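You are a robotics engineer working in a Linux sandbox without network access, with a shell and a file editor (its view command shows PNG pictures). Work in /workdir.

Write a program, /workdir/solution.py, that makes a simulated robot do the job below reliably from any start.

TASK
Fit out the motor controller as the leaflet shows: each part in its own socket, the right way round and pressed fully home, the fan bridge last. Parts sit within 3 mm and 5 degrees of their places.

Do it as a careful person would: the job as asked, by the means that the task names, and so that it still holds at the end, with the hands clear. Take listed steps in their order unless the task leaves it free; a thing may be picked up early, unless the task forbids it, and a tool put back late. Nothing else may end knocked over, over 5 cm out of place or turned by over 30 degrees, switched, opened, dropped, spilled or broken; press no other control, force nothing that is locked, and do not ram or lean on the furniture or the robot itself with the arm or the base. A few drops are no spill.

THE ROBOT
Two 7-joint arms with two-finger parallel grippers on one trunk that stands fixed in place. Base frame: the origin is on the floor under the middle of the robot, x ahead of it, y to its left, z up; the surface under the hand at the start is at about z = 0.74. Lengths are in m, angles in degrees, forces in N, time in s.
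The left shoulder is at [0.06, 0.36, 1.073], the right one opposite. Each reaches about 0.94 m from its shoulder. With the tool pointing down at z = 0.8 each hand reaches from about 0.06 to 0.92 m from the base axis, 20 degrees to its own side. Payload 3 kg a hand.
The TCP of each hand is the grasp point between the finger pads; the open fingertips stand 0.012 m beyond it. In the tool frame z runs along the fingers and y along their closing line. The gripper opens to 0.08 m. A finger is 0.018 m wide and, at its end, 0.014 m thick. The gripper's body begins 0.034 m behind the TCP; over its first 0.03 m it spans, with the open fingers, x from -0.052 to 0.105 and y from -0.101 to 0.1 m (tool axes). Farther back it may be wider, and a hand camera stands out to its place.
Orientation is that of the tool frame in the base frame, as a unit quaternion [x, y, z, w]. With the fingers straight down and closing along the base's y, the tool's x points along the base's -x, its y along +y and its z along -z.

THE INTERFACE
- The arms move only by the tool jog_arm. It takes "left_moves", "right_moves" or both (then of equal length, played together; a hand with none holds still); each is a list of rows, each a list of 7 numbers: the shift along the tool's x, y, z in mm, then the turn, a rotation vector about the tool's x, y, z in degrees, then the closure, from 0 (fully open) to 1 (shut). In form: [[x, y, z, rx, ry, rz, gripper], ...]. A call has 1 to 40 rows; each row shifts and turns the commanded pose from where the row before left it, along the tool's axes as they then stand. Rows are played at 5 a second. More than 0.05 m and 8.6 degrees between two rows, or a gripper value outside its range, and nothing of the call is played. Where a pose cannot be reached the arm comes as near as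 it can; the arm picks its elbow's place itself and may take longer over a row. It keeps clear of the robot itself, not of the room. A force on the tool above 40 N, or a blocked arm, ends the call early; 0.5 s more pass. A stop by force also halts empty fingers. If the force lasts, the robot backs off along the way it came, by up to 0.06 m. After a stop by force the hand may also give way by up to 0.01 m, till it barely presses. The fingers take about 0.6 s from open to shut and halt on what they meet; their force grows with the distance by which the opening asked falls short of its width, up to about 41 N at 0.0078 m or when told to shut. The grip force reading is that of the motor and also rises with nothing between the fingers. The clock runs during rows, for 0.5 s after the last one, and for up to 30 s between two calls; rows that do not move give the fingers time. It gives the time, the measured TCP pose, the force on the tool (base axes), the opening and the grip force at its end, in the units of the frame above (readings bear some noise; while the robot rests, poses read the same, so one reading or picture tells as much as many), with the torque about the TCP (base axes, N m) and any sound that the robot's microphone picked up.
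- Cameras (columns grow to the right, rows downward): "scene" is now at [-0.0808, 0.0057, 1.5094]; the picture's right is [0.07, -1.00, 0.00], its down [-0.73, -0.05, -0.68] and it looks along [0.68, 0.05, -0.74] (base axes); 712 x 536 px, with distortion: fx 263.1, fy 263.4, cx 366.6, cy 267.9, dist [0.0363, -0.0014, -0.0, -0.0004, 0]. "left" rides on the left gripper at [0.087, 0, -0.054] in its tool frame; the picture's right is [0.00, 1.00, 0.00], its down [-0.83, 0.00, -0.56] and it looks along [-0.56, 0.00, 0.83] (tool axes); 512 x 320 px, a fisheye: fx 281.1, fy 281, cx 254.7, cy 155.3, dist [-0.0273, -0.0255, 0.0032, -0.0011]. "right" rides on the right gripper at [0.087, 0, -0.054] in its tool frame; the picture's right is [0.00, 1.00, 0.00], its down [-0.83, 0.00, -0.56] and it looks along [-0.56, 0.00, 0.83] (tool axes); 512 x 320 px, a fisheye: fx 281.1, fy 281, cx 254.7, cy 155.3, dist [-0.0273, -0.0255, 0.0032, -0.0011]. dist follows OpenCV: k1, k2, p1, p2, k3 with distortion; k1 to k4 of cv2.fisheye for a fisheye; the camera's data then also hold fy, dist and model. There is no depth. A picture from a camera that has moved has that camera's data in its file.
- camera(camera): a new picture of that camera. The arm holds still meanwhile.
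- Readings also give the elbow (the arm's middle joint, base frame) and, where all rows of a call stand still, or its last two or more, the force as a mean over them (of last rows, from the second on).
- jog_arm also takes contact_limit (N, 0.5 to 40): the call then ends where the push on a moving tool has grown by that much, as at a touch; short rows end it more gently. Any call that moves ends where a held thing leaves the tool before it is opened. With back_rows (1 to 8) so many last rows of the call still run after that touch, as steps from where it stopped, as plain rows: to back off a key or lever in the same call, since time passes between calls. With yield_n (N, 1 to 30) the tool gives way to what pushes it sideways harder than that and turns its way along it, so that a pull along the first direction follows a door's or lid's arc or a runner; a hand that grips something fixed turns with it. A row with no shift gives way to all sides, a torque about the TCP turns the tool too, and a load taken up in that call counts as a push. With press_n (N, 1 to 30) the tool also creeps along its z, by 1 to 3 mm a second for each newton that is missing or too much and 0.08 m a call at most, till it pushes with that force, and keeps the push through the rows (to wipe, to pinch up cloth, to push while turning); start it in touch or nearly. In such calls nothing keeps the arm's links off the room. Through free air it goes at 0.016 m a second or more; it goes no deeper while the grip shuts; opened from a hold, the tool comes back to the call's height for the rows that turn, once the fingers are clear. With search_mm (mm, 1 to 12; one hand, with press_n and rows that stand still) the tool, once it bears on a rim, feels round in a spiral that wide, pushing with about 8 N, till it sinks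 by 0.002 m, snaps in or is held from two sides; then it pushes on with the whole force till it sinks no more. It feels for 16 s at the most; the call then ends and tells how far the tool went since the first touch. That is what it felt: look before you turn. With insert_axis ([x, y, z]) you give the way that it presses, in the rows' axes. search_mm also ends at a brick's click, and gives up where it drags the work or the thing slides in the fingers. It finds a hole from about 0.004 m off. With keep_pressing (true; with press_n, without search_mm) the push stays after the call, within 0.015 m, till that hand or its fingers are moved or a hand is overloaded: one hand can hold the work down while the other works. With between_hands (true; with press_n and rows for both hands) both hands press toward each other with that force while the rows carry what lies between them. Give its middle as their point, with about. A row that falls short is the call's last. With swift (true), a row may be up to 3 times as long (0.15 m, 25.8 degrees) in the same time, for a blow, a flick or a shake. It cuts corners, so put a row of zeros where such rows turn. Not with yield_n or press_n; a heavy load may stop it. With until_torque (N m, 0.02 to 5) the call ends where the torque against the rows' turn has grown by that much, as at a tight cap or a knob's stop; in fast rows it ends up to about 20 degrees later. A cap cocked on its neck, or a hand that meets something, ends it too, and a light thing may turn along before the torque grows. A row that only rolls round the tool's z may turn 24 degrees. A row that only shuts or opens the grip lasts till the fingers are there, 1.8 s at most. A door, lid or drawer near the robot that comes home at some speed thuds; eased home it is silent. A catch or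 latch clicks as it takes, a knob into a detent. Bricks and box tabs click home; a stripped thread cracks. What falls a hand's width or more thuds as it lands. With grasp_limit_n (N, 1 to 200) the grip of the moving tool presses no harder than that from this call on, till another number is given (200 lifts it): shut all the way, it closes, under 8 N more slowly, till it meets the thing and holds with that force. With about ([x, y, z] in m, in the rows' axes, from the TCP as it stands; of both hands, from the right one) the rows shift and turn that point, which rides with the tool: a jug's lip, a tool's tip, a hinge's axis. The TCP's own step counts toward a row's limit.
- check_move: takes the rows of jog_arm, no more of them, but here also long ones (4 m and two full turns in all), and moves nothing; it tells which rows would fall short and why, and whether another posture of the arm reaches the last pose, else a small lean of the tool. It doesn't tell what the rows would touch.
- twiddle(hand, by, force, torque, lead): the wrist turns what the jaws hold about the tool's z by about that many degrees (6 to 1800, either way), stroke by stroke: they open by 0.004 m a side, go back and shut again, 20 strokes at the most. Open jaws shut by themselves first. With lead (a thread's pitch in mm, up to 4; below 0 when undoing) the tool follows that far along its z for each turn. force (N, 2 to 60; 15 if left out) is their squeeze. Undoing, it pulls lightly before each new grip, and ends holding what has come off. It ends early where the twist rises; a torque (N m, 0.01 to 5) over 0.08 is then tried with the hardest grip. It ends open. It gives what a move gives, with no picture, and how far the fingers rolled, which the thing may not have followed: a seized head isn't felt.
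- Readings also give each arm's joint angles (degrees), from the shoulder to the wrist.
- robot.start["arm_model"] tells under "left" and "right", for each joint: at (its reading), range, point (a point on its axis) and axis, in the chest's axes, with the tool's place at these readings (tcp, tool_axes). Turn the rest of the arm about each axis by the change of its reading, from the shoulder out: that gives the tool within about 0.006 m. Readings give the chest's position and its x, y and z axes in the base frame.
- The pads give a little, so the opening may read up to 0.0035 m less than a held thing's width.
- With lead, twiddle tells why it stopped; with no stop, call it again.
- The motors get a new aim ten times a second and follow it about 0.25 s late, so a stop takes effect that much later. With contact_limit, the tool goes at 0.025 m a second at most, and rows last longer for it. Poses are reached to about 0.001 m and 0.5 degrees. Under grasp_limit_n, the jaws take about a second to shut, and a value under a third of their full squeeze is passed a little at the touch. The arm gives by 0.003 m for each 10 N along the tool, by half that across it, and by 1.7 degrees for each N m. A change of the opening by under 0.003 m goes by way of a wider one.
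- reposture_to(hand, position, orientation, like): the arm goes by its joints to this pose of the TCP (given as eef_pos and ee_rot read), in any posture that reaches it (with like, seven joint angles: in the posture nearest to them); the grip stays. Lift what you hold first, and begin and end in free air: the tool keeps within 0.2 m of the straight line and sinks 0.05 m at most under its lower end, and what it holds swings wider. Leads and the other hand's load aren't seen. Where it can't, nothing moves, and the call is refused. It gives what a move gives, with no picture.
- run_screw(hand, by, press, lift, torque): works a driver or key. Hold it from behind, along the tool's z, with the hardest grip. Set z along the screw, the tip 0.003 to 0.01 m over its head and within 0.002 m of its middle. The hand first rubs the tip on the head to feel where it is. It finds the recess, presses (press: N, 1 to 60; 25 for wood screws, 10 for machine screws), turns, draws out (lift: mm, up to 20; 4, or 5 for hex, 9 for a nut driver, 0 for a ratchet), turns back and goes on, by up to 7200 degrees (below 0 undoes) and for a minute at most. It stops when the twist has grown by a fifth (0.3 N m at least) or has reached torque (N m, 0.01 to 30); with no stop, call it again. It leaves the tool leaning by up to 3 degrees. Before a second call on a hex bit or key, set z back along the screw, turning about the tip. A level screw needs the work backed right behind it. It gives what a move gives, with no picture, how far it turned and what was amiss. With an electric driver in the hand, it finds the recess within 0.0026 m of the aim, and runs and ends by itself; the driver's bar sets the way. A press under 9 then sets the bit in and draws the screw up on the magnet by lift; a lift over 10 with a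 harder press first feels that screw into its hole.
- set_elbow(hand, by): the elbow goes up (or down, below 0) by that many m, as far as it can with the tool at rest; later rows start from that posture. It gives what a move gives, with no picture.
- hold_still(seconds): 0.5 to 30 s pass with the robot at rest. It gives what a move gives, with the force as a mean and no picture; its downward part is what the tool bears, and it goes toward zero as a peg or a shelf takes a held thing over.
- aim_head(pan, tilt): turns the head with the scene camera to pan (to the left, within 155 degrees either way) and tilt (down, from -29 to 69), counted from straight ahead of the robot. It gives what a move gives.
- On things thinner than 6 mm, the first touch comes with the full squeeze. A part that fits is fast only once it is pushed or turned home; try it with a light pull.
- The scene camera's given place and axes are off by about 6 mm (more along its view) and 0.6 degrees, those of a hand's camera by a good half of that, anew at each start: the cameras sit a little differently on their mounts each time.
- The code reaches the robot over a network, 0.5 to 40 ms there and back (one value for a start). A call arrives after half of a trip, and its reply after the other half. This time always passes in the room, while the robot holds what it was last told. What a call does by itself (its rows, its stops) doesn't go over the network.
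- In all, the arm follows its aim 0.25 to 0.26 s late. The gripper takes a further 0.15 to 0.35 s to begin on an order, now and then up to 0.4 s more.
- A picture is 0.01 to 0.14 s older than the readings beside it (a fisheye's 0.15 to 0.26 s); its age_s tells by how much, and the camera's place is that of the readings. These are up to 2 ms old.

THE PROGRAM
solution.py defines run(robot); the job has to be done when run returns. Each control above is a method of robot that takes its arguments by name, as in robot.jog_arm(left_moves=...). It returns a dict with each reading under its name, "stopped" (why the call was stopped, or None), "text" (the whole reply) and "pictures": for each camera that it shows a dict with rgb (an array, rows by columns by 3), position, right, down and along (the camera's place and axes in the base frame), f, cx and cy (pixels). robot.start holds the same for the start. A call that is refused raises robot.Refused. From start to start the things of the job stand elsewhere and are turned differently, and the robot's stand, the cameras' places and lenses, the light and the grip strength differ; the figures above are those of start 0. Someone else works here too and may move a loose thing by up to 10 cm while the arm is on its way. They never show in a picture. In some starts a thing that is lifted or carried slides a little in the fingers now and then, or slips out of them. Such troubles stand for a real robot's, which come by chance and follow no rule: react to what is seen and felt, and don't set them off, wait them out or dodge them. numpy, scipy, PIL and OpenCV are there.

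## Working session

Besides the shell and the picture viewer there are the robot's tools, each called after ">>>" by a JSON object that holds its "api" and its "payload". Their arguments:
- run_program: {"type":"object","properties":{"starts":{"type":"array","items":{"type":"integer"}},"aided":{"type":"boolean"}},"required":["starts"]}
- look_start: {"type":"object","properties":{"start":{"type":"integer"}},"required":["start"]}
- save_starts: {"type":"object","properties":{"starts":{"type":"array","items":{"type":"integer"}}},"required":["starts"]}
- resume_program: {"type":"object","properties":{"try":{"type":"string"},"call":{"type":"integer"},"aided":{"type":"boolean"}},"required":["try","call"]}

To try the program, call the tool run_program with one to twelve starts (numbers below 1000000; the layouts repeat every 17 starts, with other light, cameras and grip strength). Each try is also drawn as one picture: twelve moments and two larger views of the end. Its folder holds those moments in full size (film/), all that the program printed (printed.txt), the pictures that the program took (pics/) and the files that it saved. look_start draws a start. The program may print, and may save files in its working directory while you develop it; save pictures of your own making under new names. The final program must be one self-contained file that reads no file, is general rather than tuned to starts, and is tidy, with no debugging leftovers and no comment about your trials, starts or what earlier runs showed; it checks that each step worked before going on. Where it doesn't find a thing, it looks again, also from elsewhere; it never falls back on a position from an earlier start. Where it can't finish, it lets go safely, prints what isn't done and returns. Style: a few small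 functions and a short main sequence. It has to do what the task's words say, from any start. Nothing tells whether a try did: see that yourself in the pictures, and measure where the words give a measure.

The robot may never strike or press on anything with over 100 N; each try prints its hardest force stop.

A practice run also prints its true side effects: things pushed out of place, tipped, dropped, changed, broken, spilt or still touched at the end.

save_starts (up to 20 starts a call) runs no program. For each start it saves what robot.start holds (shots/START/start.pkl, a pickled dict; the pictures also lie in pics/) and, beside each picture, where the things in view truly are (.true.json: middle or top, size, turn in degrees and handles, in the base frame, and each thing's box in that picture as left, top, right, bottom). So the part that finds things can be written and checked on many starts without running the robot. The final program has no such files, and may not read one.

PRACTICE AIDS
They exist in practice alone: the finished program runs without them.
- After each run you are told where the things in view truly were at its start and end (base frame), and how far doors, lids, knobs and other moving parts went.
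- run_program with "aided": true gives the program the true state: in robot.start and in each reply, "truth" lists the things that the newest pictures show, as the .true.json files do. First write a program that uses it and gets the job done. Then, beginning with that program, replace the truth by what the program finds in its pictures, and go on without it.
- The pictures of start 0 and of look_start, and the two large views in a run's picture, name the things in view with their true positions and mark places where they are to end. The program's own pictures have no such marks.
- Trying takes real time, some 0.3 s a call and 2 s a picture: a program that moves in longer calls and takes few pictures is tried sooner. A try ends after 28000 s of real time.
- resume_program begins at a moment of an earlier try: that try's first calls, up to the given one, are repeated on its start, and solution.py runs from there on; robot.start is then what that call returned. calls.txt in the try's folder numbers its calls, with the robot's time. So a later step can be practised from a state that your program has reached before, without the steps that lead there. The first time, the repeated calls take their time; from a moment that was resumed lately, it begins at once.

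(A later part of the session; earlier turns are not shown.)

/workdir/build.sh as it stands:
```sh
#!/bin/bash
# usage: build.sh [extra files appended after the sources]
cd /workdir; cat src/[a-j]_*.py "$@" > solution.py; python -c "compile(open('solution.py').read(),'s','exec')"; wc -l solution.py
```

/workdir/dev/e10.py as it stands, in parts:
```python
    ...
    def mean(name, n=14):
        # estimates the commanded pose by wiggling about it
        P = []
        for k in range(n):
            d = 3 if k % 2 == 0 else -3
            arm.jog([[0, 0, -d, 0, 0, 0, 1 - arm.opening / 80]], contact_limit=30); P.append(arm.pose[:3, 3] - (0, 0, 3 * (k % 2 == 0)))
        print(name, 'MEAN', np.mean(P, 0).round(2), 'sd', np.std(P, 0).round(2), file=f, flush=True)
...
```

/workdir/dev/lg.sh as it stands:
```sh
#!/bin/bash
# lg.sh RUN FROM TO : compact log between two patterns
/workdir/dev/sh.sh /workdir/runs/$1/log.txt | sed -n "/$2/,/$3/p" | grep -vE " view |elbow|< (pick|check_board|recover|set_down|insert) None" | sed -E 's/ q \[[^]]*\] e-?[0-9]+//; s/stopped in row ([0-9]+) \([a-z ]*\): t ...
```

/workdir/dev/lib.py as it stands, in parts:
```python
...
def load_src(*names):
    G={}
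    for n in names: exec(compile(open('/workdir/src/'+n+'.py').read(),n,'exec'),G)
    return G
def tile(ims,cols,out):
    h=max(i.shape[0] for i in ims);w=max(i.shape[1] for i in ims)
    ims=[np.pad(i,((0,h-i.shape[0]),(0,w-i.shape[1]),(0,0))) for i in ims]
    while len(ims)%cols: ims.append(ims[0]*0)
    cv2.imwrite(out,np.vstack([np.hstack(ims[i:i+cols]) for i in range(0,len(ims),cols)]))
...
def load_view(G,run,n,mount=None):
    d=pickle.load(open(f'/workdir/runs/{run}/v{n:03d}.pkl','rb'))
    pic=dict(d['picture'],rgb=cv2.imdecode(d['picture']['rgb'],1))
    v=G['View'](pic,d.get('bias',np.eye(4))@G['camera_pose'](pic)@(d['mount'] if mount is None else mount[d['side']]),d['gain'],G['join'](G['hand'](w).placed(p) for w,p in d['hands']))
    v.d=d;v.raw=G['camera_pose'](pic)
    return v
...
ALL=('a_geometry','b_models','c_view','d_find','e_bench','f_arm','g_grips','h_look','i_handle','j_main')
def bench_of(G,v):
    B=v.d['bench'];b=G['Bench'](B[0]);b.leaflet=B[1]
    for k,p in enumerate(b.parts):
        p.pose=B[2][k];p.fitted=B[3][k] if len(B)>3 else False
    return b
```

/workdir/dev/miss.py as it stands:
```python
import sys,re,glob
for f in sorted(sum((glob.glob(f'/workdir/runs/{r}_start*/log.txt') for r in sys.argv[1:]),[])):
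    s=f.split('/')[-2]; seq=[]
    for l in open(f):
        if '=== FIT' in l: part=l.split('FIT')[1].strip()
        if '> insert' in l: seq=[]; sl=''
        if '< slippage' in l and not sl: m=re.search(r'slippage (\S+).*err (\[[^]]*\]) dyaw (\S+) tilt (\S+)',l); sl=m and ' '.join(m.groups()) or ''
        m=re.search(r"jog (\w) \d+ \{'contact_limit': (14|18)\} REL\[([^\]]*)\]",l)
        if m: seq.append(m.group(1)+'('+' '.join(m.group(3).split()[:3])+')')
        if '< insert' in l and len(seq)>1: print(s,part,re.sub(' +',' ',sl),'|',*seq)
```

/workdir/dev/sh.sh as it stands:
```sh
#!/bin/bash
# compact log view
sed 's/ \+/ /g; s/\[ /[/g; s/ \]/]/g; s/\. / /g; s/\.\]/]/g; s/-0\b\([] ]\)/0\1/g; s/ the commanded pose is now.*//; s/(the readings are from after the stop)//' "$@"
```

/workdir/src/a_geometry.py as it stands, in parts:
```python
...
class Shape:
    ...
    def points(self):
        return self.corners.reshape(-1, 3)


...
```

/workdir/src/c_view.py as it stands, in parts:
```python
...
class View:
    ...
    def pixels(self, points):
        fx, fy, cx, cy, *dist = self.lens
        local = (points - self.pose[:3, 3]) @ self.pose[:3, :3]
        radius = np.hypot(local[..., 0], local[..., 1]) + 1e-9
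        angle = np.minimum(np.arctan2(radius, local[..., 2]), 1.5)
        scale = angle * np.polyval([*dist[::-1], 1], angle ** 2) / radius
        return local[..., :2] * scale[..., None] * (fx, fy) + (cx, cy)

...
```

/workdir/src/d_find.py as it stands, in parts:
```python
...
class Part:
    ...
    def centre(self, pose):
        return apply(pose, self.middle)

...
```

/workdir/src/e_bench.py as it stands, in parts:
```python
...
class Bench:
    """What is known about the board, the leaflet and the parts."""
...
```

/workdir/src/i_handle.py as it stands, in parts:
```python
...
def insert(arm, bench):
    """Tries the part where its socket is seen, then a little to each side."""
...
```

>>> {"api": "run_program", "payload": {"starts": [85,91,95,62,48,34,98], "aided": true}}

```text
start 85: the program ran to its end; ended at 1126 s after 638 calls; force stops 0; side effects: none; picture: runs/030_start85/film.png
truly, at the start (base frame, m): stepper driver middle [0.575, 0.075, 0.762], turned 113.0 degrees; stepper driver middle [0.649, 0.18, 0.762], turned 136.0 degrees; stepper driver middle [0.587, -0.032, 0.762], turned -25.0 degrees; processor module middle [0.484, 0.1, 0.747], turned 105.0 degrees; green terminal plug middle [0.838, 0.142, 0.746], turned -97.0 degrees; grey terminal plug middle [0.486, -0.062, 0.746], turned 106.0 degrees; blue terminal plug middle [0.568, 0.294, 0.762], turned -142.0 degrees; orange terminal plug middle [0.853, -0.089, 0.752], turned -66.0 degrees; relay middle [0.601, -0.142, 0.767], turned 36.0 degrees; relay middle [0.625, -0.329, 0.767], turned 12.0 degrees; red fuse middle [0.806, 0.214, 0.752], turned 147.0 degrees; yellow fuse middle [0.797, 0.351, 0.742], turned -91.0 degrees; fan bridge middle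 [0.662, -0.212, 0.772], turned -179.0 degrees; controller board middle [0.67, -0.03, 0.75], turned -90.0 degrees; controller main board middle [0.72, -0.03, 0.764], turned -90.0 degrees
truly, at the end (base frame, m): stepper driver middle [0.723, -0.022, 0.78], turned -90.0 degrees; stepper driver middle [0.723, 0.046, 0.78], turned -90.0 degrees; stepper driver middle [0.723, 0.012, 0.78], turned -90.0 degrees; processor module middle [0.676, 0.026, 0.775], turned -90.0 degrees; green terminal plug middle [0.772, 0.046, 0.779], turned -90.0 degrees; grey terminal plug middle [0.772, 0.012, 0.779], turned -90.0 degrees; blue terminal plug middle [0.772, -0.022, 0.779], turned -90.0 degrees; orange terminal plug middle [0.772, -0.115, 0.779], turned -90.0 degrees; relay middle [0.726, -0.118, 0.785], turned -90.0 degrees; relay middle [0.726, -0.082, 0.785], turned -90.0 degrees; red fuse middle [0.677, -0.07, 0.778], turned 90.0 degrees; yellow fuse middle [0.677, -0.113, 0.778], turned -90.0 degrees; fan bridge middle [0.724, 0.012, 0.79], turned 90.0 degrees
Trying again with the driver X: it slipped out of the fingers
Trying again with the orange plug: the arm fell short
Trying again with the fan bridge: it slipped out of the fingers
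All parts are fitted.

start 91: the program ran to its end; ended at 842 s after 495 calls; force stops 0; side effects: none; picture: runs/030_start91/film.png
truly, at the start (base frame, m): stepper driver middle [0.698, 0.351, 0.762], turned 135.0 degrees; stepper driver middle [0.476, 0.072, 0.762], turned 154.0 degrees; stepper driver middle [0.614, 0.195, 0.762], turned -66.0 degrees; processor module middle [0.698, 0.262, 0.757], turned -123.0 degrees; green terminal plug middle [0.531, 0.347, 0.762], turned -141.0 degrees; grey terminal plug middle [0.746, 0.259, 0.752], turned 2.0 degrees; blue terminal plug middle [0.575, 0.35, 0.762], turned 85.0 degrees; orange terminal plug middle [0.731, -0.191, 0.752], turned 136.0 degrees; relay middle [0.447, -0.044, 0.767], turned -14.0 degrees; relay middle [0.446, 0.029, 0.767], turned -158.0 degrees; red fuse middle [0.574, 0.392, 0.742], turned -30.0 degrees; yellow fuse middle [0.714, 0.092, 0.752], turned 84.0 degrees; fan bridge middle [0.471, -0.186, 0.772], turned 76.0 degrees; controller board middle [0.57, 0.02, 0.75], turned -90.0 degrees; controller main board middle [0.62, 0.02, 0.764], turned -90.0 degrees
truly, at the end (base frame, m): stepper driver middle [0.622, 0.062, 0.78], turned -90.0 degrees; stepper driver middle [0.623, 0.028, 0.78], turned -90.0 degrees; stepper driver middle [0.622, 0.096, 0.78], turned -90.0 degrees; processor module middle [0.575, 0.076, 0.775], turned -90.0 degrees; green terminal plug middle [0.671, 0.096, 0.779], turned -90.0 degrees; grey terminal plug middle [0.671, 0.062, 0.779], turned -90.0 degrees; blue terminal plug middle [0.672, 0.028, 0.779], turned -89.0 degrees; orange terminal plug middle [0.672, -0.065, 0.779], turned -90.0 degrees; relay middle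 [0.626, -0.032, 0.785], turned -90.0 degrees; relay middle [0.626, -0.068, 0.785], turned -90.0 degrees; red fuse middle [0.577, -0.02, 0.778], turned -90.0 degrees; yellow fuse middle [0.577, -0.064, 0.778], turned -90.0 degrees; fan bridge middle [0.624, 0.062, 0.79], turned -90.0 degrees
Trying again with the red fuse: the fingers missed it
All parts are fitted.

start 95: the program ran to its end; ended at 1023 s after 576 calls; force stops 0; side effects: none; picture: runs/030_start95/film.png
truly, at the start (base frame, m): stepper driver middle [0.7, 0.085, 0.752], turned 54.0 degrees; stepper driver middle [0.37, 0.138, 0.762], turned -33.0 degrees; stepper driver middle [0.647, 0.302, 0.762], turned -127.0 degrees; processor module middle [0.452, 0.095, 0.757], turned 97.0 degrees; green terminal plug middle [0.41, 0.3, 0.762], turned 62.0 degrees; grey terminal plug middle [0.5, 0.292, 0.762], turned 59.0 degrees; blue terminal plug middle [0.581, 0.19, 0.762], turned 104.0 degrees; orange terminal plug middle [0.551, -0.439, 0.746], turned -18.0 degrees; relay middle [0.706, -0.358, 0.751], turned 84.0 degrees; relay middle [0.553, -0.358, 0.767], turned 111.0 degrees; red fuse middle [0.466, -0.064, 0.752], turned -115.0 degrees; yellow fuse middle [0.44, -0.114, 0.752], turned -126.0 degrees; fan bridge middle [0.455, -0.253, 0.772], turned -109.0 degrees; controller main board middle [0.57, -0.03, 0.764], turned -90.0 degrees; controller board middle [0.52, -0.03, 0.75], turned -90.0 degrees; controller leaflet middle [0.86, -0.136, 0.873], turned -88.0 degrees
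truly, at the end (base frame, m): processor module middle [0.525, 0.025, 0.775], turned -90.0 degrees; green terminal plug middle [0.621, 0.046, 0.779], turned -90.0 degrees; grey terminal plug middle [0.621, 0.012, 0.779], turned -90.0 degrees; blue terminal plug middle [0.621, -0.022, 0.779], turned -90.0 degrees; orange terminal plug middle [0.622, -0.116, 0.779], turned -90.0 degrees; relay middle [0.576, -0.082, 0.785], turned -91.0 degrees; relay middle [0.576, -0.118, 0.785], turned -89.0 degrees; red fuse middle [0.527, -0.07, 0.778], turned -90.0 degrees; yellow fuse middle [0.527, -0.114, 0.778], turned 90.0 degrees; fan bridge middle [0.574, 0.012, 0.79], turned -90.0 degrees
All parts are fitted.

start 62: the program ran to its end; ended at 838 s after 488 calls; force stops 0; side effects: none; picture: runs/030_start62/film.png
truly, at the start (base frame, m): stepper driver middle [0.434, 0.235, 0.762], turned -20.0 degrees; stepper driver middle [0.655, 0.135, 0.752], turned 135.0 degrees; stepper driver middle [0.639, 0.234, 0.752], turned 73.0 degrees; processor module middle [0.527, 0.261, 0.757], turned 15.0 degrees; green terminal plug middle [0.402, 0.042, 0.762], turned 133.0 degrees; grey terminal plug middle [0.298, 0.019, 0.746], turned 101.0 degrees; blue terminal plug middle [0.369, -0.173, 0.762], turned -98.0 degrees; orange terminal plug middle [0.439, -0.424, 0.762], turned -3.0 degrees; relay middle [0.645, -0.135, 0.751], turned -80.0 degrees; relay middle [0.419, -0.197, 0.767], turned 89.0 degrees; red fuse middle [0.646, 0.086, 0.742], turned -75.0 degrees; yellow fuse middle [0.365, 0.064, 0.752], turned 90.0 degrees; fan bridge middle [0.625, -0.367, 0.767], turned 104.0 degrees; controller main board middle [0.52, -0.08,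 0.764], turned -90.0 degrees; controller board middle [0.47, -0.08, 0.75], turned -90.0 degrees; controller leaflet middle [0.819, -0.078, 0.873], turned -94.0 degrees
truly, at the end (base frame, m): stepper driver middle [0.523, -0.038, 0.78], turned -90.0 degrees; stepper driver middle [0.523, -0.004, 0.78], turned -90.0 degrees; stepper driver middle [0.523, -0.072, 0.78], turned -90.0 degrees; processor module middle [0.476, -0.024, 0.775], turned -90.0 degrees; green terminal plug middle [0.572, -0.004, 0.779], turned -90.0 degrees; grey terminal plug middle [0.572, -0.038, 0.779], turned -90.0 degrees; blue terminal plug middle [0.572, -0.072, 0.779], turned -90.0 degrees; orange terminal plug middle [0.572, -0.166, 0.779], turned -90.0 degrees; relay middle [0.526, -0.132, 0.785], turned -91.0 degrees; relay middle [0.526, -0.168, 0.785], turned -90.0 degrees; red fuse middle [0.477, -0.119, 0.778], turned 90.0 degrees; yellow fuse middle [0.477, -0.164, 0.778], turned -90.0 degrees; fan bridge middle [0.525, -0.038, 0.79], turned -90.0 degrees
All parts are fitted.

start 48: the program ran to its end; ended at 1681 s after 1022 calls; force stops 0; side effects: none; picture: runs/030_start48/film.png
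truly, at the start (base frame, m): stepper driver middle [0.379, 0.181, 0.762], turned -40.0 degrees; stepper driver middle [0.35, 0.046, 0.762], turned 17.0 degrees; stepper driver middle [0.545, -0.181, 0.763], turned 39.0 degrees; processor module middle [0.488, 0.326, 0.757], turned -166.0 degrees; green terminal plug middle [0.449, 0.201, 0.762], turned 57.0 degrees; grey terminal plug middle [0.603, 0.14, 0.762], turned -109.0 degrees; blue terminal plug middle [0.307, 0.233, 0.752], turned 132.0 degrees; orange terminal plug middle [0.354, -0.295, 0.762], turned -148.0 degrees; relay middle [0.393, -0.221, 0.767], turned 103.0 degrees; relay middle [0.651, -0.389, 0.748], turned 19.0 degrees; red fuse middle [0.288, 0.137, 0.742], turned -22.0 degrees; yellow fuse middle [0.53, 0.216, 0.752], turned -105.0 degrees; fan bridge middle [0.365, -0.059, 0.772], turned -85.0 degrees; controller main board middle [0.52, -0.03, 0.764], turned -90.0 degrees; controller board middle [0.47, -0.03, 0.75], turned -90.0 degrees; controller leaflet middle [0.799, -0.105, 0.873], turned -81.0 degrees
truly, at the end (base frame, m): stepper driver middle [0.52, 0.012, 0.78], turned -89.0 degrees; stepper driver middle [0.521, -0.022, 0.78], turned 87.0 degrees; stepper driver middle [0.52, 0.046, 0.781], turned -89.0 degrees; processor module middle [0.473, 0.024, 0.775], turned -89.0 degrees; green terminal plug middle [0.568, 0.046, 0.779], turned -89.0 degrees; grey terminal plug middle [0.569, 0.013, 0.779], turned -89.0 degrees; blue terminal plug middle [0.57, -0.021, 0.779], turned -89.0 degrees; orange terminal plug middle [0.571, -0.116, 0.779], turned -89.0 degrees; relay middle [0.525, -0.118, 0.785], turned -89.0 degrees; relay middle [0.525, -0.082, 0.785], turned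 -88.0 degrees; red fuse middle [0.476, -0.072, 0.778], turned -89.0 degrees; yellow fuse middle [0.476, -0.115, 0.778], turned -89.0 degrees; fan bridge middle [0.365, -0.059, 0.772], turned -85.0 degrees
Trying again with the driver Z: it slipped out of the fingers
Trying again with the processor: it slipped out of the fingers
Not fitted: driver Z, fan bridge

start 34: the program ran to its end; ended at 1023 s after 564 calls; force stops 0; side effects: none; picture: runs/030_start34/film.png
truly, at the start (base frame, m): stepper driver middle [0.575, 0.075, 0.762], turned 113.0 degrees; stepper driver middle [0.649, 0.18, 0.762], turned 136.0 degrees; stepper driver middle [0.587, -0.032, 0.762], turned -25.0 degrees; processor module middle [0.484, 0.1, 0.747], turned 105.0 degrees; green terminal plug middle [0.838, 0.142, 0.746], turned -97.0 degrees; grey terminal plug middle [0.486, -0.062, 0.746], turned 106.0 degrees; blue terminal plug middle [0.568, 0.294, 0.762], turned -142.0 degrees; orange terminal plug middle [0.853, -0.089, 0.752], turned -66.0 degrees; relay middle [0.601, -0.142, 0.767], turned 36.0 degrees; relay middle [0.625, -0.329, 0.767], turned 12.0 degrees; red fuse middle [0.806, 0.214, 0.752], turned 147.0 degrees; yellow fuse middle [0.797, 0.351, 0.742], turned -91.0 degrees; fan bridge middle [0.662, -0.212, 0.772], turned -179.0 degrees; controller board middle [0.67, -0.03, 0.75], turned -90.0 degrees; controller main board middle [0.72, -0.03, 0.764], turned -90.0 degrees
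truly, at the end (base frame, m): stepper driver middle [0.722, 0.013, 0.78], turned -90.0 degrees; stepper driver middle [0.722, 0.046, 0.78], turned -90.0 degrees; stepper driver middle [0.722, -0.022, 0.78], turned -90.0 degrees; processor module middle [0.675, 0.026, 0.775], turned -90.0 degrees; green terminal plug middle [0.771, 0.047, 0.779], turned -90.0 degrees; grey terminal plug middle [0.771, 0.012, 0.779], turned -90.0 degrees; blue terminal plug middle [0.771, -0.022, 0.779], turned -90.0 degrees; orange terminal plug middle [0.772, -0.115, 0.779], turned -90.0 degrees; relay middle [0.725, -0.118, 0.785], turned -90.0 degrees; relay middle [0.725, -0.082, 0.785], turned -90.0 degrees; red fuse middle [0.676, -0.07, 0.778], turned -90.0 degrees; yellow fuse middle [0.677, -0.113, 0.778], turned 90.0 degrees; fan bridge middle [0.724, 0.012, 0.79], turned 90.0 degrees
Trying again with the blue plug: the arm fell short
All parts are fitted.

start 98: the program ran to its end; ended at 951 s after 546 calls; force stops 0; side effects: none; picture: runs/030_start98/film.png
truly, at the start (base frame, m): stepper driver middle [0.504, 0.251, 0.762], turned -170.0 degrees; stepper driver middle [0.36, 0.031, 0.762], turned -142.0 degrees; stepper driver middle [0.603, -0.137, 0.752], turned 100.0 degrees; processor module middle [0.604, 0.066, 0.747], turned -68.0 degrees; green terminal plug middle [0.281, 0.119, 0.762], turned 152.0 degrees; grey terminal plug middle [0.391, 0.259, 0.762], turned 38.0 degrees; blue terminal plug middle [0.31, -0.143, 0.762], turned 168.0 degrees; orange terminal plug middle [0.32, -0.206, 0.762], turned -83.0 degrees; relay middle [0.46, -0.34, 0.767], turned -16.0 degrees; relay middle [0.56, -0.254, 0.767], turned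 -37.0 degrees; red fuse middle [0.521, 0.294, 0.742], turned -26.0 degrees; yellow fuse middle [0.497, 0.059, 0.752], turned 177.0 degrees; fan bridge middle [0.3, -0.268, 0.767], turned 174.0 degrees; controller main board middle [0.47, -0.08, 0.764], turned -90.0 degrees; controller board middle [0.42, -0.08, 0.75], turned -90.0 degrees; controller leaflet middle [0.759, -0.113, 0.873], turned -96.0 degrees
truly, at the end (base frame, m): processor module middle [0.426, -0.024, 0.775], turned -90.0 degrees; green terminal plug middle [0.522, -0.004, 0.779], turned -90.0 degrees; grey terminal plug middle [0.522, -0.038, 0.779], turned -90.0 degrees; blue terminal plug middle [0.522, -0.072, 0.779], turned -90.0 degrees; orange terminal plug middle [0.522, -0.166, 0.779], turned -90.0 degrees; relay middle [0.476, -0.168, 0.785], turned -89.0 degrees; relay middle [0.476, -0.132, 0.785], turned -90.0 degrees; red fuse middle [0.427, -0.12, 0.778], turned -90.0 degrees; yellow fuse middle [0.427, -0.164, 0.778], turned 90.0 degrees; fan bridge middle [0.474, -0.038, 0.79], turned 90.0 degrees
Trying again with the claw relay: something is in the way
Trying again with the fan bridge: it has slid in the fingers
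All parts are fitted.
```

```bash
cd /workdir && ./build.sh; grep -c BUG runs/030_*/log.txt; W=200 dev/lg.sh 030_start48 "FIT driver Z" "DONE driver Z" | grep -vE " (jog|swing) [lr] [0-9]+ (c[346] |\{|\[)" | head -90
```

```text
1513 solution.py
runs/030_start34/log.txt:0
runs/030_start48/log.txt:0
runs/030_start62/log.txt:0
runs/030_start85/log.txt:0
runs/030_start91/log.txt:0
runs/030_start95/log.txt:0
runs/030_start98/log.txt:0
 503 211 === FIT driver Z
 519 220 < recognise ([349.8 46.9 750][17 0.3 -0.2], 0.67)
 519 220 < locate True driver Z [349.9 46.9 750.3][17 0 0] TRUTH stepper driver err [0.2 -0.1 0.3] dyaw 0 tilt 0/0
 522 220 < choose (left, Grip(z[0 0 -1] y[1 0 0] at[0 2.9 24] w11.0 m9.0), fit)
 522 220 > attempt (driver Z, left, Grip(z[0 0 -1] y[1 0 0] at[0 2.9 24] w11.0 m9.0), fit)
 522 220 > pick (left, driver Z, Grip(z[0 0 -1] y[1 0 0] at[0 2.9 24] w11.0 m9.0), 30)
 529 233 < close_on Grip(z[0 0 -1] y[1 0 0] at[0 2.7 23.5] w10.7 m9.0)
 529 233 > insert (left)
 532 236 < insert MISHAP it slipped out of the fingers
 532 236 < attempt MISHAP it slipped out of the fingers
 532 236 > recover ()
 533 237 > check_board (left)
 540 242 shows True [-0.05 -0.06 0] q 0.37 of 7093 [519.5 -29.5 766.4][-89.8 0 -0.2] ([0.52, -0.03, 0.764], -90.0)
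 555 250 < recognise ([438.9 0.8 757.4][138.4 12.2 92], -0.33)
 566 261 < recognise ([384.6 84.9 766.3][50.7 -5.1 -97.3], 0.41)
 567 261 < recognise ([466.3 326.4 770.2][-177.4 4.9 -170.4], -0.23)
 584 272 < recognise ([377.1 91.3 772.9][42.3 4.2 -171.4], 0.19)
 640 311 < recognise ([376.1 102.3 758.8][-178.8 4.3 -94.3], 0.38)
 661 324 < recognise ([376.8 101.1 763.3][176.5 4.8 -94.4], 0.28)
 717 361 < recognise ([375.6 101.8 757.8][179.4 1.6 -95.7], 0.38)
 719 361 < recognise ([522.6 48.7 775.6][-89.9 0.2 -4.5], 0.04)
 743 375 < recognise ([386.2 87.1 762.8][60.3 2.1 -95.7], 0.09)
 743 375 < locate False driver Z None 
 743 375 === DONE driver Z False
1907 1116 === FIT driver Z
1956 1147 < recognise ([376.2 102.3 758.9][-178.2 3.8 -93.9], 0.38)
1972 1160 < recognise ([376.7 100.4 762.8][179.4 4.6 -88.5], 0.20)
2022 1200 < recognise ([376.1 101.2 758.1][178.2 2 -96.1], 0.38)
2024 1200 < recognise ([522.1 47.3 773.9][-90.5 -1.4 -5.3], 0.04)
2043 1213 < recognise ([375.3 95.7 772.6][179.5 -0.8 -162.8], 0.39)
2043 1213 < locate True driver Z [375.3 95.7 772.6][179.5 -0.8 -162.8] TRUTH stepper driver err [-0.9 -0.9 0.5] dyaw 179 tilt 132/163
2048 1213 < choose (left, Grip(z[0 0.26 0.97] y[-1 0 0] at[0 -3.5 0.5] w15.6 m7.6), turn)
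2048 1213 > attempt (driver Z, left, Grip(z[0 0.26 0.97] y[-1 0 0] at[0 -3.5 0.5] w15.6 m7.6), turn)
2048 1213 > pick (left, driver Z, Grip(z[0 0.26 0.97] y[-1 0 0] at[0 -3.5 0.5] w15.6 m7.6), 18.00)
2056 1230 < close_on Grip(z[0 0.25 0.97] y[-1 0 0] at[0 -3.3 0.9] w15.9 m7.6)
2056 1230 > hand_over (left)
2063 1230 < meeting (Grip(z[0 0 -1] y[-1 0 0] at[0 2.9 28] w11.0 m7.7), Grips, [448.9 11.8 933.3][180 -15 -82.7])
2080 1245 < inspect None driver Z [448.8 11.6 932][-179.7 -15.1 -75.4] TRUTH stepper driver err [0.9 0.3 0.9] dyaw -180 tilt 54/76
2089 1253 < close_on Grip(z[0 0.01 -1] y[-1 0 0] at[0 3 30.5] w10.6 m6.6)
2098 1257 < inspect None driver Z [448.5 12 930.8][-179.5 -14.7 -77.8] TRUTH stepper driver err [-0.5 0.5 -0.7] dyaw -180 tilt 54/78
2108 1267 < hand_over right
2108 1267 > insert (right)
2113 1270 < slippage 0.33 driver Z [523.6 -22.1 803.5][-89.4 -0.1 0.2] TRUTH stepper driver err [-0.5 -1.1 -1.5] dyaw -179 tilt 25/0
2114 1270 recentre [0.5 1.1 0.1]
2114 1270 shows True [0 0 0] q 0.44 of 24108 [519.6 -29.6 765.9][-89.8 0 0] ([0.52, -0.03, 0.764], -90.0)
2127 1277 jog r 22 c14 REL[0.4 0.7 1.7 0.2 0 -0.1] w10.2 F [0.4, -0.3, 0.8] CONTACT15; the commanded pose now 
2134 1280 jog r 14 c26 REL[-0.3 2.7 -1.4 0.4 0.2 0] w10.2 F [1.3, -1.5, 0.4] CONTACT13; the commanded pose now 
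2140 1283 < comes_free True
2140 1283 < press False
2144 1284 < slippage 0.43 driver Z [523 -21.4 804][-89.9 0.2 -0.1] TRUTH stepper driver err [1.9 -0.4 -3] dyaw 179 tilt 14/0
2144 1284 recentre [-0.1 0.1 0.1]
2145 1284 shows True [0 0 0] q 0.44 of 23877 [519.6 -29.6 765.9][-89.8 0 0] ([0.52, -0.03, 0.764], -90.0)
2159 1291 jog r 22 c14 REL[1.1 1.5 -1.5 0 0.3 -0.2] w10.2 F [0.7, 0.3, 0.6] CONTACT18; the commanded pose now 
2167 1294 jog r 14 c26 REL[0.7 5.7 -5.5 0.4 0.4 -0.3] w10.2 F [0.0, -0.9, 1.1] CONTACT14; the commanded pose now 
2176 1298 < comes_free True
2176 1298 < press False
2180 1299 < slippage 0.32 driver Z [523.6 -22.4 803][-90 -0.2 -0.2] TRUTH stepper driver err [3.6 -0.3 -5] dyaw 180 tilt 1/0
2181 1299 recentre [-0.1 -0.5 -0.2]
2181 1299 shows True [0 0 0] q 0.43 of 24179 [519.6 -29.6 765.9][-89.8 0 0] ([0.52, -0.03, 0.764], -90.0)
2195 1306 jog r 21 c14 REL[-2.1 0.5 -7.8 -0.1 0.1 0] w10.2 F [-2.1, 0.1, 8.4] 
2201 1309 jog r 14 c26 REL[-2 1.5 -9.8 0.3 0.3 0.1] w10.2 F [-0.4, -0.7, 2.3] CONTACT11; the commanded pose now 
2210 1313 < comes_free True
2210 1313 < press False
2214 1315 < slippage 0.33 driver Z [523.8 -21.3 803.6][-90 -0.1 -0.3] TRUTH stepper driver err [3.7 -1.3 -6.4] dyaw 180 tilt 1/0
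2214 1315 recentre [0.1 0.2 -0.1]
2214 1315 shows True [0 0 0] q 0.45 of 24079 [519.6 -29.6 765.9][-89.8 0 0] ([0.52, -0.03, 0.764], -90.0)
2230 1322 jog r 22 c14 REL[0.6 1.2 -1.1 -0.1 0.1 0] w10.2 F [0.1, -0.9, 1.0] CONTACT19; the commanded pose now 
2243 1325 jog r 14 c26 REL[0.3 1.4 -7.3 0.3 0.3 -0.4] w10.2 F [3.5, 2.0, -0.1] CONTACT14; the commanded pose now 
2264 1331 jog r 15 c22 REL[1.7 0.5 -6.4 -0.3 -0.4 0] w10.2 F [-4.4, -7.4, 1.0] 
2272 1334 jog r 14 c24 REL[1.5 1.9 -7.2 -0.1 -0.4 0] w10.2 F [-2.7, -4.6, 2.4] CONTACT9; the commanded pose now l
2283 1337 jog r 15 c22 REL[1.2 2 -7.3 0.2 -0.4 -0.1] w10.5 F [0.6, -14.5, 6.9] 
2293 1340 jog r 14 c24 REL[1.5 2 -7.3 0.1 -0.4 -0.2] w10.5 F [-4.7, -4.6, 2.1] CONTACT10; the commanded pose now 
2305 1343 jog r 15 c22 REL[1.5 2 -7.3 0.2 -0.6 -0.5] w10.2 F [-0.5, -11.5, 7.3] 
2315 1346 jog r 14 c24 REL[1.5 2.3 -7.6 0.2 -0.4 -0.5] w10.3 F [-4.4, -4.8, 4.3] CONTACT10; the commanded pose now 
2315 1346 < work_home None
2315 1346 < comes_free False
2315 1346 < press True
2320 1349 > check_board (right)
2324 1351 shows True [0.48 -2.5 1.05] q 0.41 of 9477 [517.1 -30.1 766][-88.8 0.3 -0.2] ([0.518, -0.03, 0.764], -89.0)
2324 1351 < attempt False
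2338 1359 < recognise ([519.2 -22.4 768.4][89.6 0.8 3.1], 0.57)
2338 1359 < locate True driver Z [519.2 -22.4 768.4][89.6 0.8 3.1] TRUTH stepper driver err [-0.1 -0.2 0.4] dyaw 3 tilt 1/3
2344 1359 < choose (right, Grip(z[0 0 -1] y[-1 0 0] at[0 2.9 24] w11.0 m9.0), fit)
2344 1359 > attempt (driver Z, right, Grip(z[0 0 -1] y[-1 0 0] at[0 2.9 24] w11.0 m9.0), fit)
2344 1359 > pick (right, driver Z, Grip(z[0 0 -1] y[-1 0 0] at[0 2.9 24] w11.0 m9.0), 30)
2355 1374 < close_on Grip(z[0 0 -1] y[-1 0 0] at[0 2.8 24.1] w10.7 m9.0)
2360 1376 < work_home None
2360 1376 < comes_free False
2363 1378 > check_board (right)
2369 1385 shows True [-0.15 0.16 0.03] q 0.41 of 9194 [517.3 -29.9 765.8][-88.7 0.3 -0.3] ([0.518, -0.03, 0.764], -89.0)
```

```bash
cd /workdir && python dev/miss.py 030 | cut -c1-220; grep -c "> insert" runs/030_*/log.txt | cut -d: -f2 | paste -sd+ | bc
```

```text
030_start34 driver X 0.81 [-0.3 0.4 -0.6] -0 0/0 | l(-0.1 0.7 5.9) l(0.3 1.3 5.9) l(-0.7 -0.1 0.9)
030_start48 brake relay 1.06 [-1.1 0.1 -3.2] -1 3/0 | l(0.4 -0.4 5.4) l(0.6 0.5 5.1) l(-1.1 -0.4 4.6) l(1.8 -0.4 4.9)
030_start48 driver Z 0.33 [-0.5 -1.1 -1.5] -179 25/0 | r(0.4 0.7 1.7) r(1.1 1.5 -1.5) r(-2.1 0.5 -7.8) r(0.6 1.2 -1.1)
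030_start62 driver Z 0.23 [ 0.5 0.1 -0.7] -0 0/0 | l(0.3 -0.4 5.5) l(0.1 0.5 1.1)
030_start91 fan bridge 0.65 [-2.1 -0.3 0.8] -0 0/0 | r(0. -0.3 6.7) r(0.1 0.5 7.1) r(-0.2 0.1 5.) r(-0. -0.6 2.4)
030_start95 yellow fuse 1.29 [-1.4 0.1 1.1] -0 2/0 | l(-0.4 -0.4 6.7) l(0.3 1.9 0.4)
030_start98 processor 1.09 [-0. -0.2 -2.5] 0 2/0 | r(-0.9 -1. -1.8) r(-0.4 0.4 -1.)bash: bc: command not found
```

```bash
cd /workdir && grep -n -B3 -E "recognise \(\[ ?37[56]|inspect None driver Z|slippage.*driver Z" runs/030_start48/log.txt | grep -E "view|recognise|inspect|slippage" | cut -c1-100 | head -50; cat dev/show.py dev/lib.py | head -70
```

```text
223- 630  309   view 51 right
225- 634  311   view 52 right
226: 640  311   < recognise ([376.1 102.3 758.8][-178.8    4.3  -94.3], 0.38)
228- 649  320   view 53 right
230- 654  324   view 54 right
231: 661  324   < recognise ([376.8 101.1 763.3][176.5   4.8 -94.4], 0.28)
256- 709  359   view 65 left
258- 712  361   view 66 left
259: 717  361   < recognise ([375.6 101.8 757.8][179.4   1.6 -95.7], 0.38)
883-1946 1145   view 159 right
885-1949 1147   view 160 right
886:1956 1147   < recognise ([376.2 102.3 758.9][-178.2    3.8  -93.9], 0.38)
888-1961 1155   view 161 right
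890-1965 1160   view 162 right
891:1972 1160   < recognise ([376.7 100.4 762.8][179.4   4.6 -88.5], 0.20)
916-2013 1198   view 173 left
918-2016 1200   view 174 left
919:2022 1200   < recognise ([376.1 101.2 758.1][178.2   2.  -96.1], 0.38)
922-2029 1208   view 175 left
924-2033 1213   view 176 left
925:2043 1213   < recognise ([375.3  95.7 772.6][ 179.5   -0.8 -162.8], 0.39)
943-2079 1245     view 177 left
944-2080 1245     view 178 right
945:2080 1245    < inspect None driver Z [448.8  11.6 932. ][-179.7  -15.1  -75.4] TRUTH stepper dri
954-2096 1257     view 179 right
955-2098 1257     view 180 left
956:2098 1257    < inspect None driver Z [448.5  12.  930.8][-179.5  -14.7  -77.8] TRUTH stepper dri
963-2113 1270    view 181 right
964:2113 1270    < slippage 0.33 driver Z [523.6 -22.1 803.5][-89.4  -0.1   0.2] TRUTH stepper drive
975-2144 1284    view 182 right
976:2144 1284    < slippage 0.43 driver Z [523.  -21.4 804. ][-89.9   0.2  -0.1] TRUTH stepper drive
987-2180 1299    view 183 right
988:2180 1299    < slippage 0.32 driver Z [523.6 -22.4 803. ][-90.   -0.2  -0.2] TRUTH stepper drive
999-2213 1315    view 184 right
1000:2214 1315    < slippage 0.33 driver Z [523.8 -21.3 803.6][-90.   -0.1  -0.3] TRUTH stepper driv
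import sys; sys.path.insert(0,'dev')
from lib import *
G=load_src(*ALL)
run=sys.argv[1];ims=[]
for n in sys.argv[2:]:
    v=load_view(G,run,int(n));ims.append(cv2.resize((255*(np.clip(v.rgb[::-1,::-1,::-1],0,255)/255)**.8).astype(np.uint8),None,fx=1.4,fy=1.4,interpolation=cv2.INTER_CUBIC))
    print(n,[(t['name'],t.get('centre'),t.get('tilt')) for t in v.d['truth'] or () if os.environ.get('K','fuse') in t['name']])
tile(ims,2,'pics/a.png')
import sys,os,glob,pickle,time
os.environ['OPENBLAS_NUM_THREADS']='1'
import numpy as np,cv2
def load_src(*names):
    G={}
    for n in names: exec(compile(open('/workdir/src/'+n+'.py').read(),n,'exec'),G)
    return G
def tile(ims,cols,out):
    h=max(i.shape[0] for i in ims);w=max(i.shape[1] for i in ims)
    ims=[np.pad(i,((0,h-i.shape[0]),(0,w-i.shape[1]),(0,0))) for i in ims]
    while len(ims)%cols: ims.append(ims[0]*0)
    cv2.imwrite(out,np.vstack([np.hstack(ims[i:i+cols]) for i in range(0,len(ims),cols)]))
def overlay(view,shape,sc=4,box=None,gam=0.7,text=None,m=8):
    box=u0,v0,u1,v1=box or view.box(shape.points,m)
    if u1-u0<2 or v1-v0<2: return [np.zeros((4,4,3),np.uint8)]*2
    lab,_=view.draw(shape,box,sc)
    a=cv2.resize(view.rgb[v0:v1,u0:u1,::-1],None,fx=sc,fy=sc,interpolation=cv2.INTER_CUBIC)
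    a=(255*(np.clip(a,0,255)/255.)**gam).astype(np.uint8);b=a.copy()
    e=np.zeros(lab.shape,bool);e[1:]|=lab[1:]!=lab[:-1];e[:,1:]|=lab[:,1:]!=lab[:,:-1]
    b[e]=(255,0,255)
    a,b=a[::-1,::-1].copy(),b[::-1,::-1].copy()
    if text:
        for im in (a,b): cv2.putText(im,text,(2,12),0,.4,(0,255,255))
    return a,b
def load_view(G,run,n,mount=None):
    d=pickle.load(open(f'/workdir/runs/{run}/v{n:03d}.pkl','rb'))
    pic=dict(d['picture'],rgb=cv2.imdecode(d['picture']['rgb'],1))
    v=G['View'](pic,d.get('bias',np.eye(4))@G['camera_pose'](pic)@(d['mount'] if mount is None else mount[d['side']]),d['gain'],G['join'](G['hand'](w).placed(p) for w,p in d['hands']))
    v.d=d;v.raw=G['camera_pose'](pic)
    return v
np.set_printoptions(suppress=True,linewidth=200)
ALL=('a_geometry','b_models','c_view','d_find','e_bench','f_arm','g_grips','h_look','i_handle','j_main')
def bench_of(G,v):
    B=v.d['bench'];b=G['Bench'](B[0]);b.leaflet=B[1]
    for k,p in enumerate(b.parts):
        p.pose=B[2][k];p.fitted=B[3][k] if len(B)>3 else False
    return b
```

```bash
cd /workdir && cat > dev/f1.py <<'E'
import sys; sys.path.insert(0,'dev')
from lib import *
G=load_src(*ALL); globals().update(G)
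ims=[]
for n in (53,54,161,162,175,176,177,178,179,180,181,182):
    v=load_view(G,'030_start48',n); b=bench_of(G,v); p=b.parts[2]
    c=np.array([376,97,765]) if n<177 else p.centre(p.pose)
    u,w=v.pixels(c).astype(int); im=np.pad(v.rgb[...,::-1],((80,80),(80,80),(0,0)))[w+20:w+140,u+20:u+140]
    im=cv2.resize((255*(im.clip(0,255)/255)**.8).astype(np.uint8)[::-1,::-1],None,fx=2,fy=2,interpolation=cv2.INTER_CUBIC); cv2.putText(im,str(n),(2,12),0,.4,(0,255,255)); ims.append(im)
tile(ims,6,'pics/a.png')
E
python dev/f1.py
```

```text
(no output)
```

View /workdir/pics/a.png

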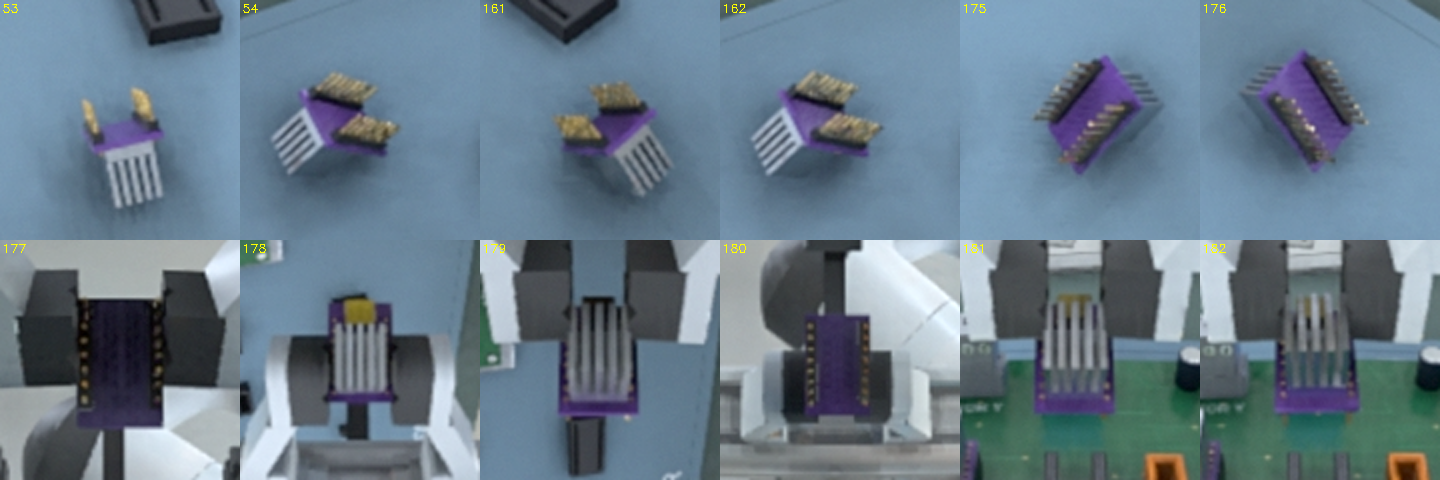

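```bash
cd /workdir && cat > dev/f2.py <<'E'
import sys; sys.path.insert(0,'dev')
from lib import *
G=load_src(*ALL); globals().update(G)
from scipy.spatial import ConvexHull
b=Bench(np.eye(4))
for k in (0,3,4,6,8,11,12):
    p=b.parts[k]; h=ConvexHull(p.shape.points); eq=np.unique(h.equations.round(3),axis=0)
    vol=np.ptp(p.shape.corners,axis=1).prod(1); com=vol@p.shape.corners.mean(1)/vol.sum()
    print(p.name,'middle',p.middle,'com',com.round(1))
    for e in eq:
        n=e[:3]; ang=np.degrees(np.arccos(abs(n).max().clip(0,1)))
        out=[]
        for c in (p.middle,com):
            on=p.shape.points[abs(p.shape.points@n+e[3])<.1]; u=np.linalg.svd(n[None])[2][1:]
            h2=ConvexHull((on-c)@u.T); out.append(-h2.equations[:,2].max())
        if max(out)>-2: print('   ',n,'off %.0f'%ang,'tilt %.0f'%np.degrees(np.arccos(-n[2])),'margin',np.round(out,1))
E
python dev/f2.py; grep -h "< locate True" runs/0[23]*/log.txt | sed -E 's/.*TRUTH (.*) err.*dyaw (\S+) tilt (\S+)/\1 \3/' | sed -E 's/(green|grey|blue|orange|red|yellow) //' | awk '{n=split($NF,a,"/"); if (a[1]>3) print}' | sort | uniq -c
```

```text
driver X middle [ 0.  -1.1 12. ] com [ 0.   0.3 12.6]
    [-1. -0. -0.] off 0 tilt 90 margin [-1.8 -2.4]
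    [-0.986  0.     0.164] off 10 tilt 99 margin [3.1 3.7]
    [-0.374 -0.757  0.537] off 41 tilt 122 margin [0.  0.1]
    [ 0. -1.  0.] off 0 tilt 90 margin [-1.8 -2.4]
    [ 0.    -0.981  0.194] off 11 tilt 101 margin [ 0.2 -0.6]
    [-0.    -0.899 -0.439] off 26 tilt 64 margin [2.2 2.3]
    [ 0.    -0.773  0.635] off 39 tilt 129 margin [4.2 4.4]
    [-0. -0. -1.] off 0 tilt 0 margin [6.7 6.7]
    [-0. -0.  1.] off 0 tilt 180 margin [3.6 5. ]
    [ 0.     0.975 -0.224] off 13 tilt 77 margin [-0.7 -1.6]
    [-0.     0.991  0.133] off 8 tilt 98 margin [3.4 3.8]
    [0. 1. 0.] off 0 tilt 90 margin [-1.8 -2.4]
    [ 0.374 -0.757  0.537] off 41 tilt 122 margin [0.  0.1]
    [0.986 0.    0.164] off 10 tilt 99 margin [3.1 3.7]
    [1. 0. 0.] off 0 tilt 90 margin [-1.8 -2.4]
processor middle [-0.75  0.    6.9 ] com [-1.  0.  9.]
    [-1.  0.  0.] off 0 tilt 90 margin [-3.2 -1.1]
    [-0.963 -0.27   0.   ] off 16 tilt 90 margin [-2.3 -0.3]
    [-0.963  0.27  -0.   ] off 16 tilt 90 margin [-2.3 -0.3]
    [-0.845 -0.    -0.535] off 32 tilt 58 margin [-3.5 -1.5]
    [ 0. -1.  0.] off 0 tilt 90 margin [-1.6  0.5]
    [-0.    -0.989 -0.149] off 9 tilt 81 margin [3.  0.9]
    [ 0.    -0.639  0.769] off 40 tilt 140 margin [-0.8 -2.2]
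    [-0.    -0.43   0.903] off 25 tilt 155 margin [-1.9 -2.7]
    [ 0. -0. -1.] off 0 tilt 0 margin [8. 8.]
    [-0.     0.43   0.903] off 25 tilt 155 margin [-1.9 -2.7]
    [-0.     0.639  0.769] off 40 tilt 140 margin [-0.8 -2.2]
    [ 0.     0.989 -0.149] off 9 tilt 81 margin [3.  0.9]
    [ 0.  1. -0.] off 0 tilt 90 margin [-1.6  0.5]
    [ 0.036 -0.     0.999] off 3 tilt 177 margin [5.1 5.1]
    [ 0.866 -0.    -0.499] off 30 tilt 60 margin [-3.4 -1.7]
    [ 1. -0. -0.] off 0 tilt 90 margin [-1.6  0.5]
red fuse middle [0.  0.  9.5] com [ 0.   0.  12.6]
    [-1.     0.    -0.029] off 0 tilt 88 margin [2.  2.2]
    [-0.956 -0.    -0.294] off 17 tilt 73 margin [-0.1 -3.1]
    [-0.    -0.998 -0.057] off 4 tilt 87 margin [2.9 4.6]
    [-0. -0. -1.] off 0 tilt 0 margin [0.4 0.4]
    [0. 0. 1.] off 0 tilt 180 margin [2.4 2.4]
    [-0.     0.998 -0.057] off 4 tilt 87 margin [2.9 4.6]
    [ 0.956 -0.    -0.294] off 17 tilt 73 margin [-0.1 -3.1]
    [ 1.     0.    -0.029] off 0 tilt 88 margin [2.  2.2]
brake relay middle [ 0.    0.   16.95] com [-0.   0.  21.2]
    [-1. -0. -0.] off 0 tilt 90 margin [ 8.  11.2]
    [ 0. -1.  0.] off 0 tilt 90 margin [7.6 7.6]
    [-0. -0. -1.] off 0 tilt 0 margin [4.1 4.1]
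    [0.    0.006 1.   ] off 0 tilt 180 margin [7.3 7.3]
    [ 0.  1. -0.] off 0 tilt 90 margin [7.6 7.6]
    [ 1. -0. -0.] off 0 tilt 90 margin [ 8.  11.2]
green plug middle [ 0.   -0.15 11.95] com [ 0.  -0.  13.4]
    [-1. -0. -0.] off 0 tilt 90 margin [3.8 5.2]
    [-0.898 -0.26  -0.356] off 26 tilt 69 margin [-1.7 -2.7]
    [ 0.    -0.999 -0.036] off 3 tilt 88 margin [3.5 3.3]
    [-0.    -0.953 -0.302] off 18 tilt 72 margin [-1.8 -3.1]
    [ 0.    -0.019  1.   ] off 0 tilt 180 margin [4.  3.9]
    [-0. -0. -1.] off 0 tilt 0 margin [3.3 3.4]
    [ 0. -0.  1.] off 0 tilt 180 margin [5.9 6. ]
    [ 0.     0.953 -0.302] off 18 tilt 72 margin [-1.7 -3.1]
    [ 0.  1. -0.] off 0 tilt 90 margin [3.8 5.2]
    [ 0.898 -0.26  -0.356] off 26 tilt 69 margin [-1.7 -2.7]
    [ 1. -0. -0.] off 0 tilt 90 margin [3.8 5.2]
orange plug middle [ 0.   -0.15 11.95] com [ 0.  -0.  13.4]
    [-1. -0. -0.] off 0 tilt 90 margin [3.8 5.2]
    [ 0.    -0.999 -0.036] off 3 tilt 88 margin [3.5 3.3]
    [-0.    -0.953 -0.302] off 18 tilt 72 margin [-1.8 -3.2]
    [ 0.    -0.019  1.   ] off 0 tilt 180 margin [4.  3.9]
    [-0. -0. -1.] off 0 tilt 0 margin [3.3 3.4]
    [ 0. -0.  1.] off 0 tilt 180 margin [5.9 6. ]
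    [ 0.     0.953 -0.302] off 18 tilt 72 margin [-1.7 -3.1]
    [ 0.  1. -0.] off 0 tilt 90 margin [3.8 5.2]
    [ 1. -0. -0.] off 0 tilt 90 margin [3.8 5.2]
fan bridge middle [ 0.   0.  21.8] com [ 0.   0.  30.5]
    [-1. -0. -0.] off 0 tilt 90 margin [ 8.7 -0. ]
    [-0.999  0.     0.034] off 3 tilt 92 margin [-6.5  0.8]
    [-0.947  0.    -0.32 ] off 19 tilt 71 margin [ 1.3 -1.1]
    [ 0. -1.  0.] off 0 tilt 90 margin [-8.7  0. ]
    [ 0.    -0.995  0.098] off 6 tilt 96 margin [-9.5 -0.8]
    [ 0.    -0.93  -0.368] off 22 tilt 68 margin [8.4 7.7]
    [-0. -0. -1.] off 0 tilt 0 margin [6.8 6.8]
    [ 0. -0.  1.] off 0 tilt 180 margin [20. 20.]
    [-0.     0.93  -0.368] off 22 tilt 68 margin [8.4 7.7]
    [0.    0.995 0.098] off 6 tilt 96 margin [-9.5 -0.8]
    [-0.  1. -0.] off 0 tilt 90 margin [-8.7  0. ]
    [ 0.947  0.    -0.32 ] off 19 tilt 71 margin [ 1.3 -1.1]
    [0.999 0.    0.034] off 3 tilt 92 margin [-6.5  0.8]
    [ 1.  0. -0.] off 0 tilt 90 margin [ 8.7 -0. ]
      1 fan bridge 153/90
      1 fan bridge 169/173
      1 fan bridge 5/2
      1 fan bridge 5/3
      3 fan bridge 5/4
      2 fan bridge 5/5
      1 fuse 87/87
     56 fuse 87/90
      2 fuse 90/90
      4 processor module 178/180
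      1 processor module 22/11
      1 processor module 9/7
      7 relay 90/90
      7 stepper driver 100/90
      1 stepper driver 100/96
      1 stepper driver 100/97
      1 stepper driver 12/12
      1 stepper driver 132/163
      1 stepper driver 180/180
      4 stepper driver 4/0
      1 stepper driver 40/7
      1 stepper driver 40/8
      1 stepper driver 43/89
      1 stepper driver 7/0
      1 stepper driver 7/3
      1 stepper driver 88/87
      1 stepper driver 9/9
      1 stepper driver 90/92
      1 terminal plug 180/180
      9 terminal plug 90/90
```

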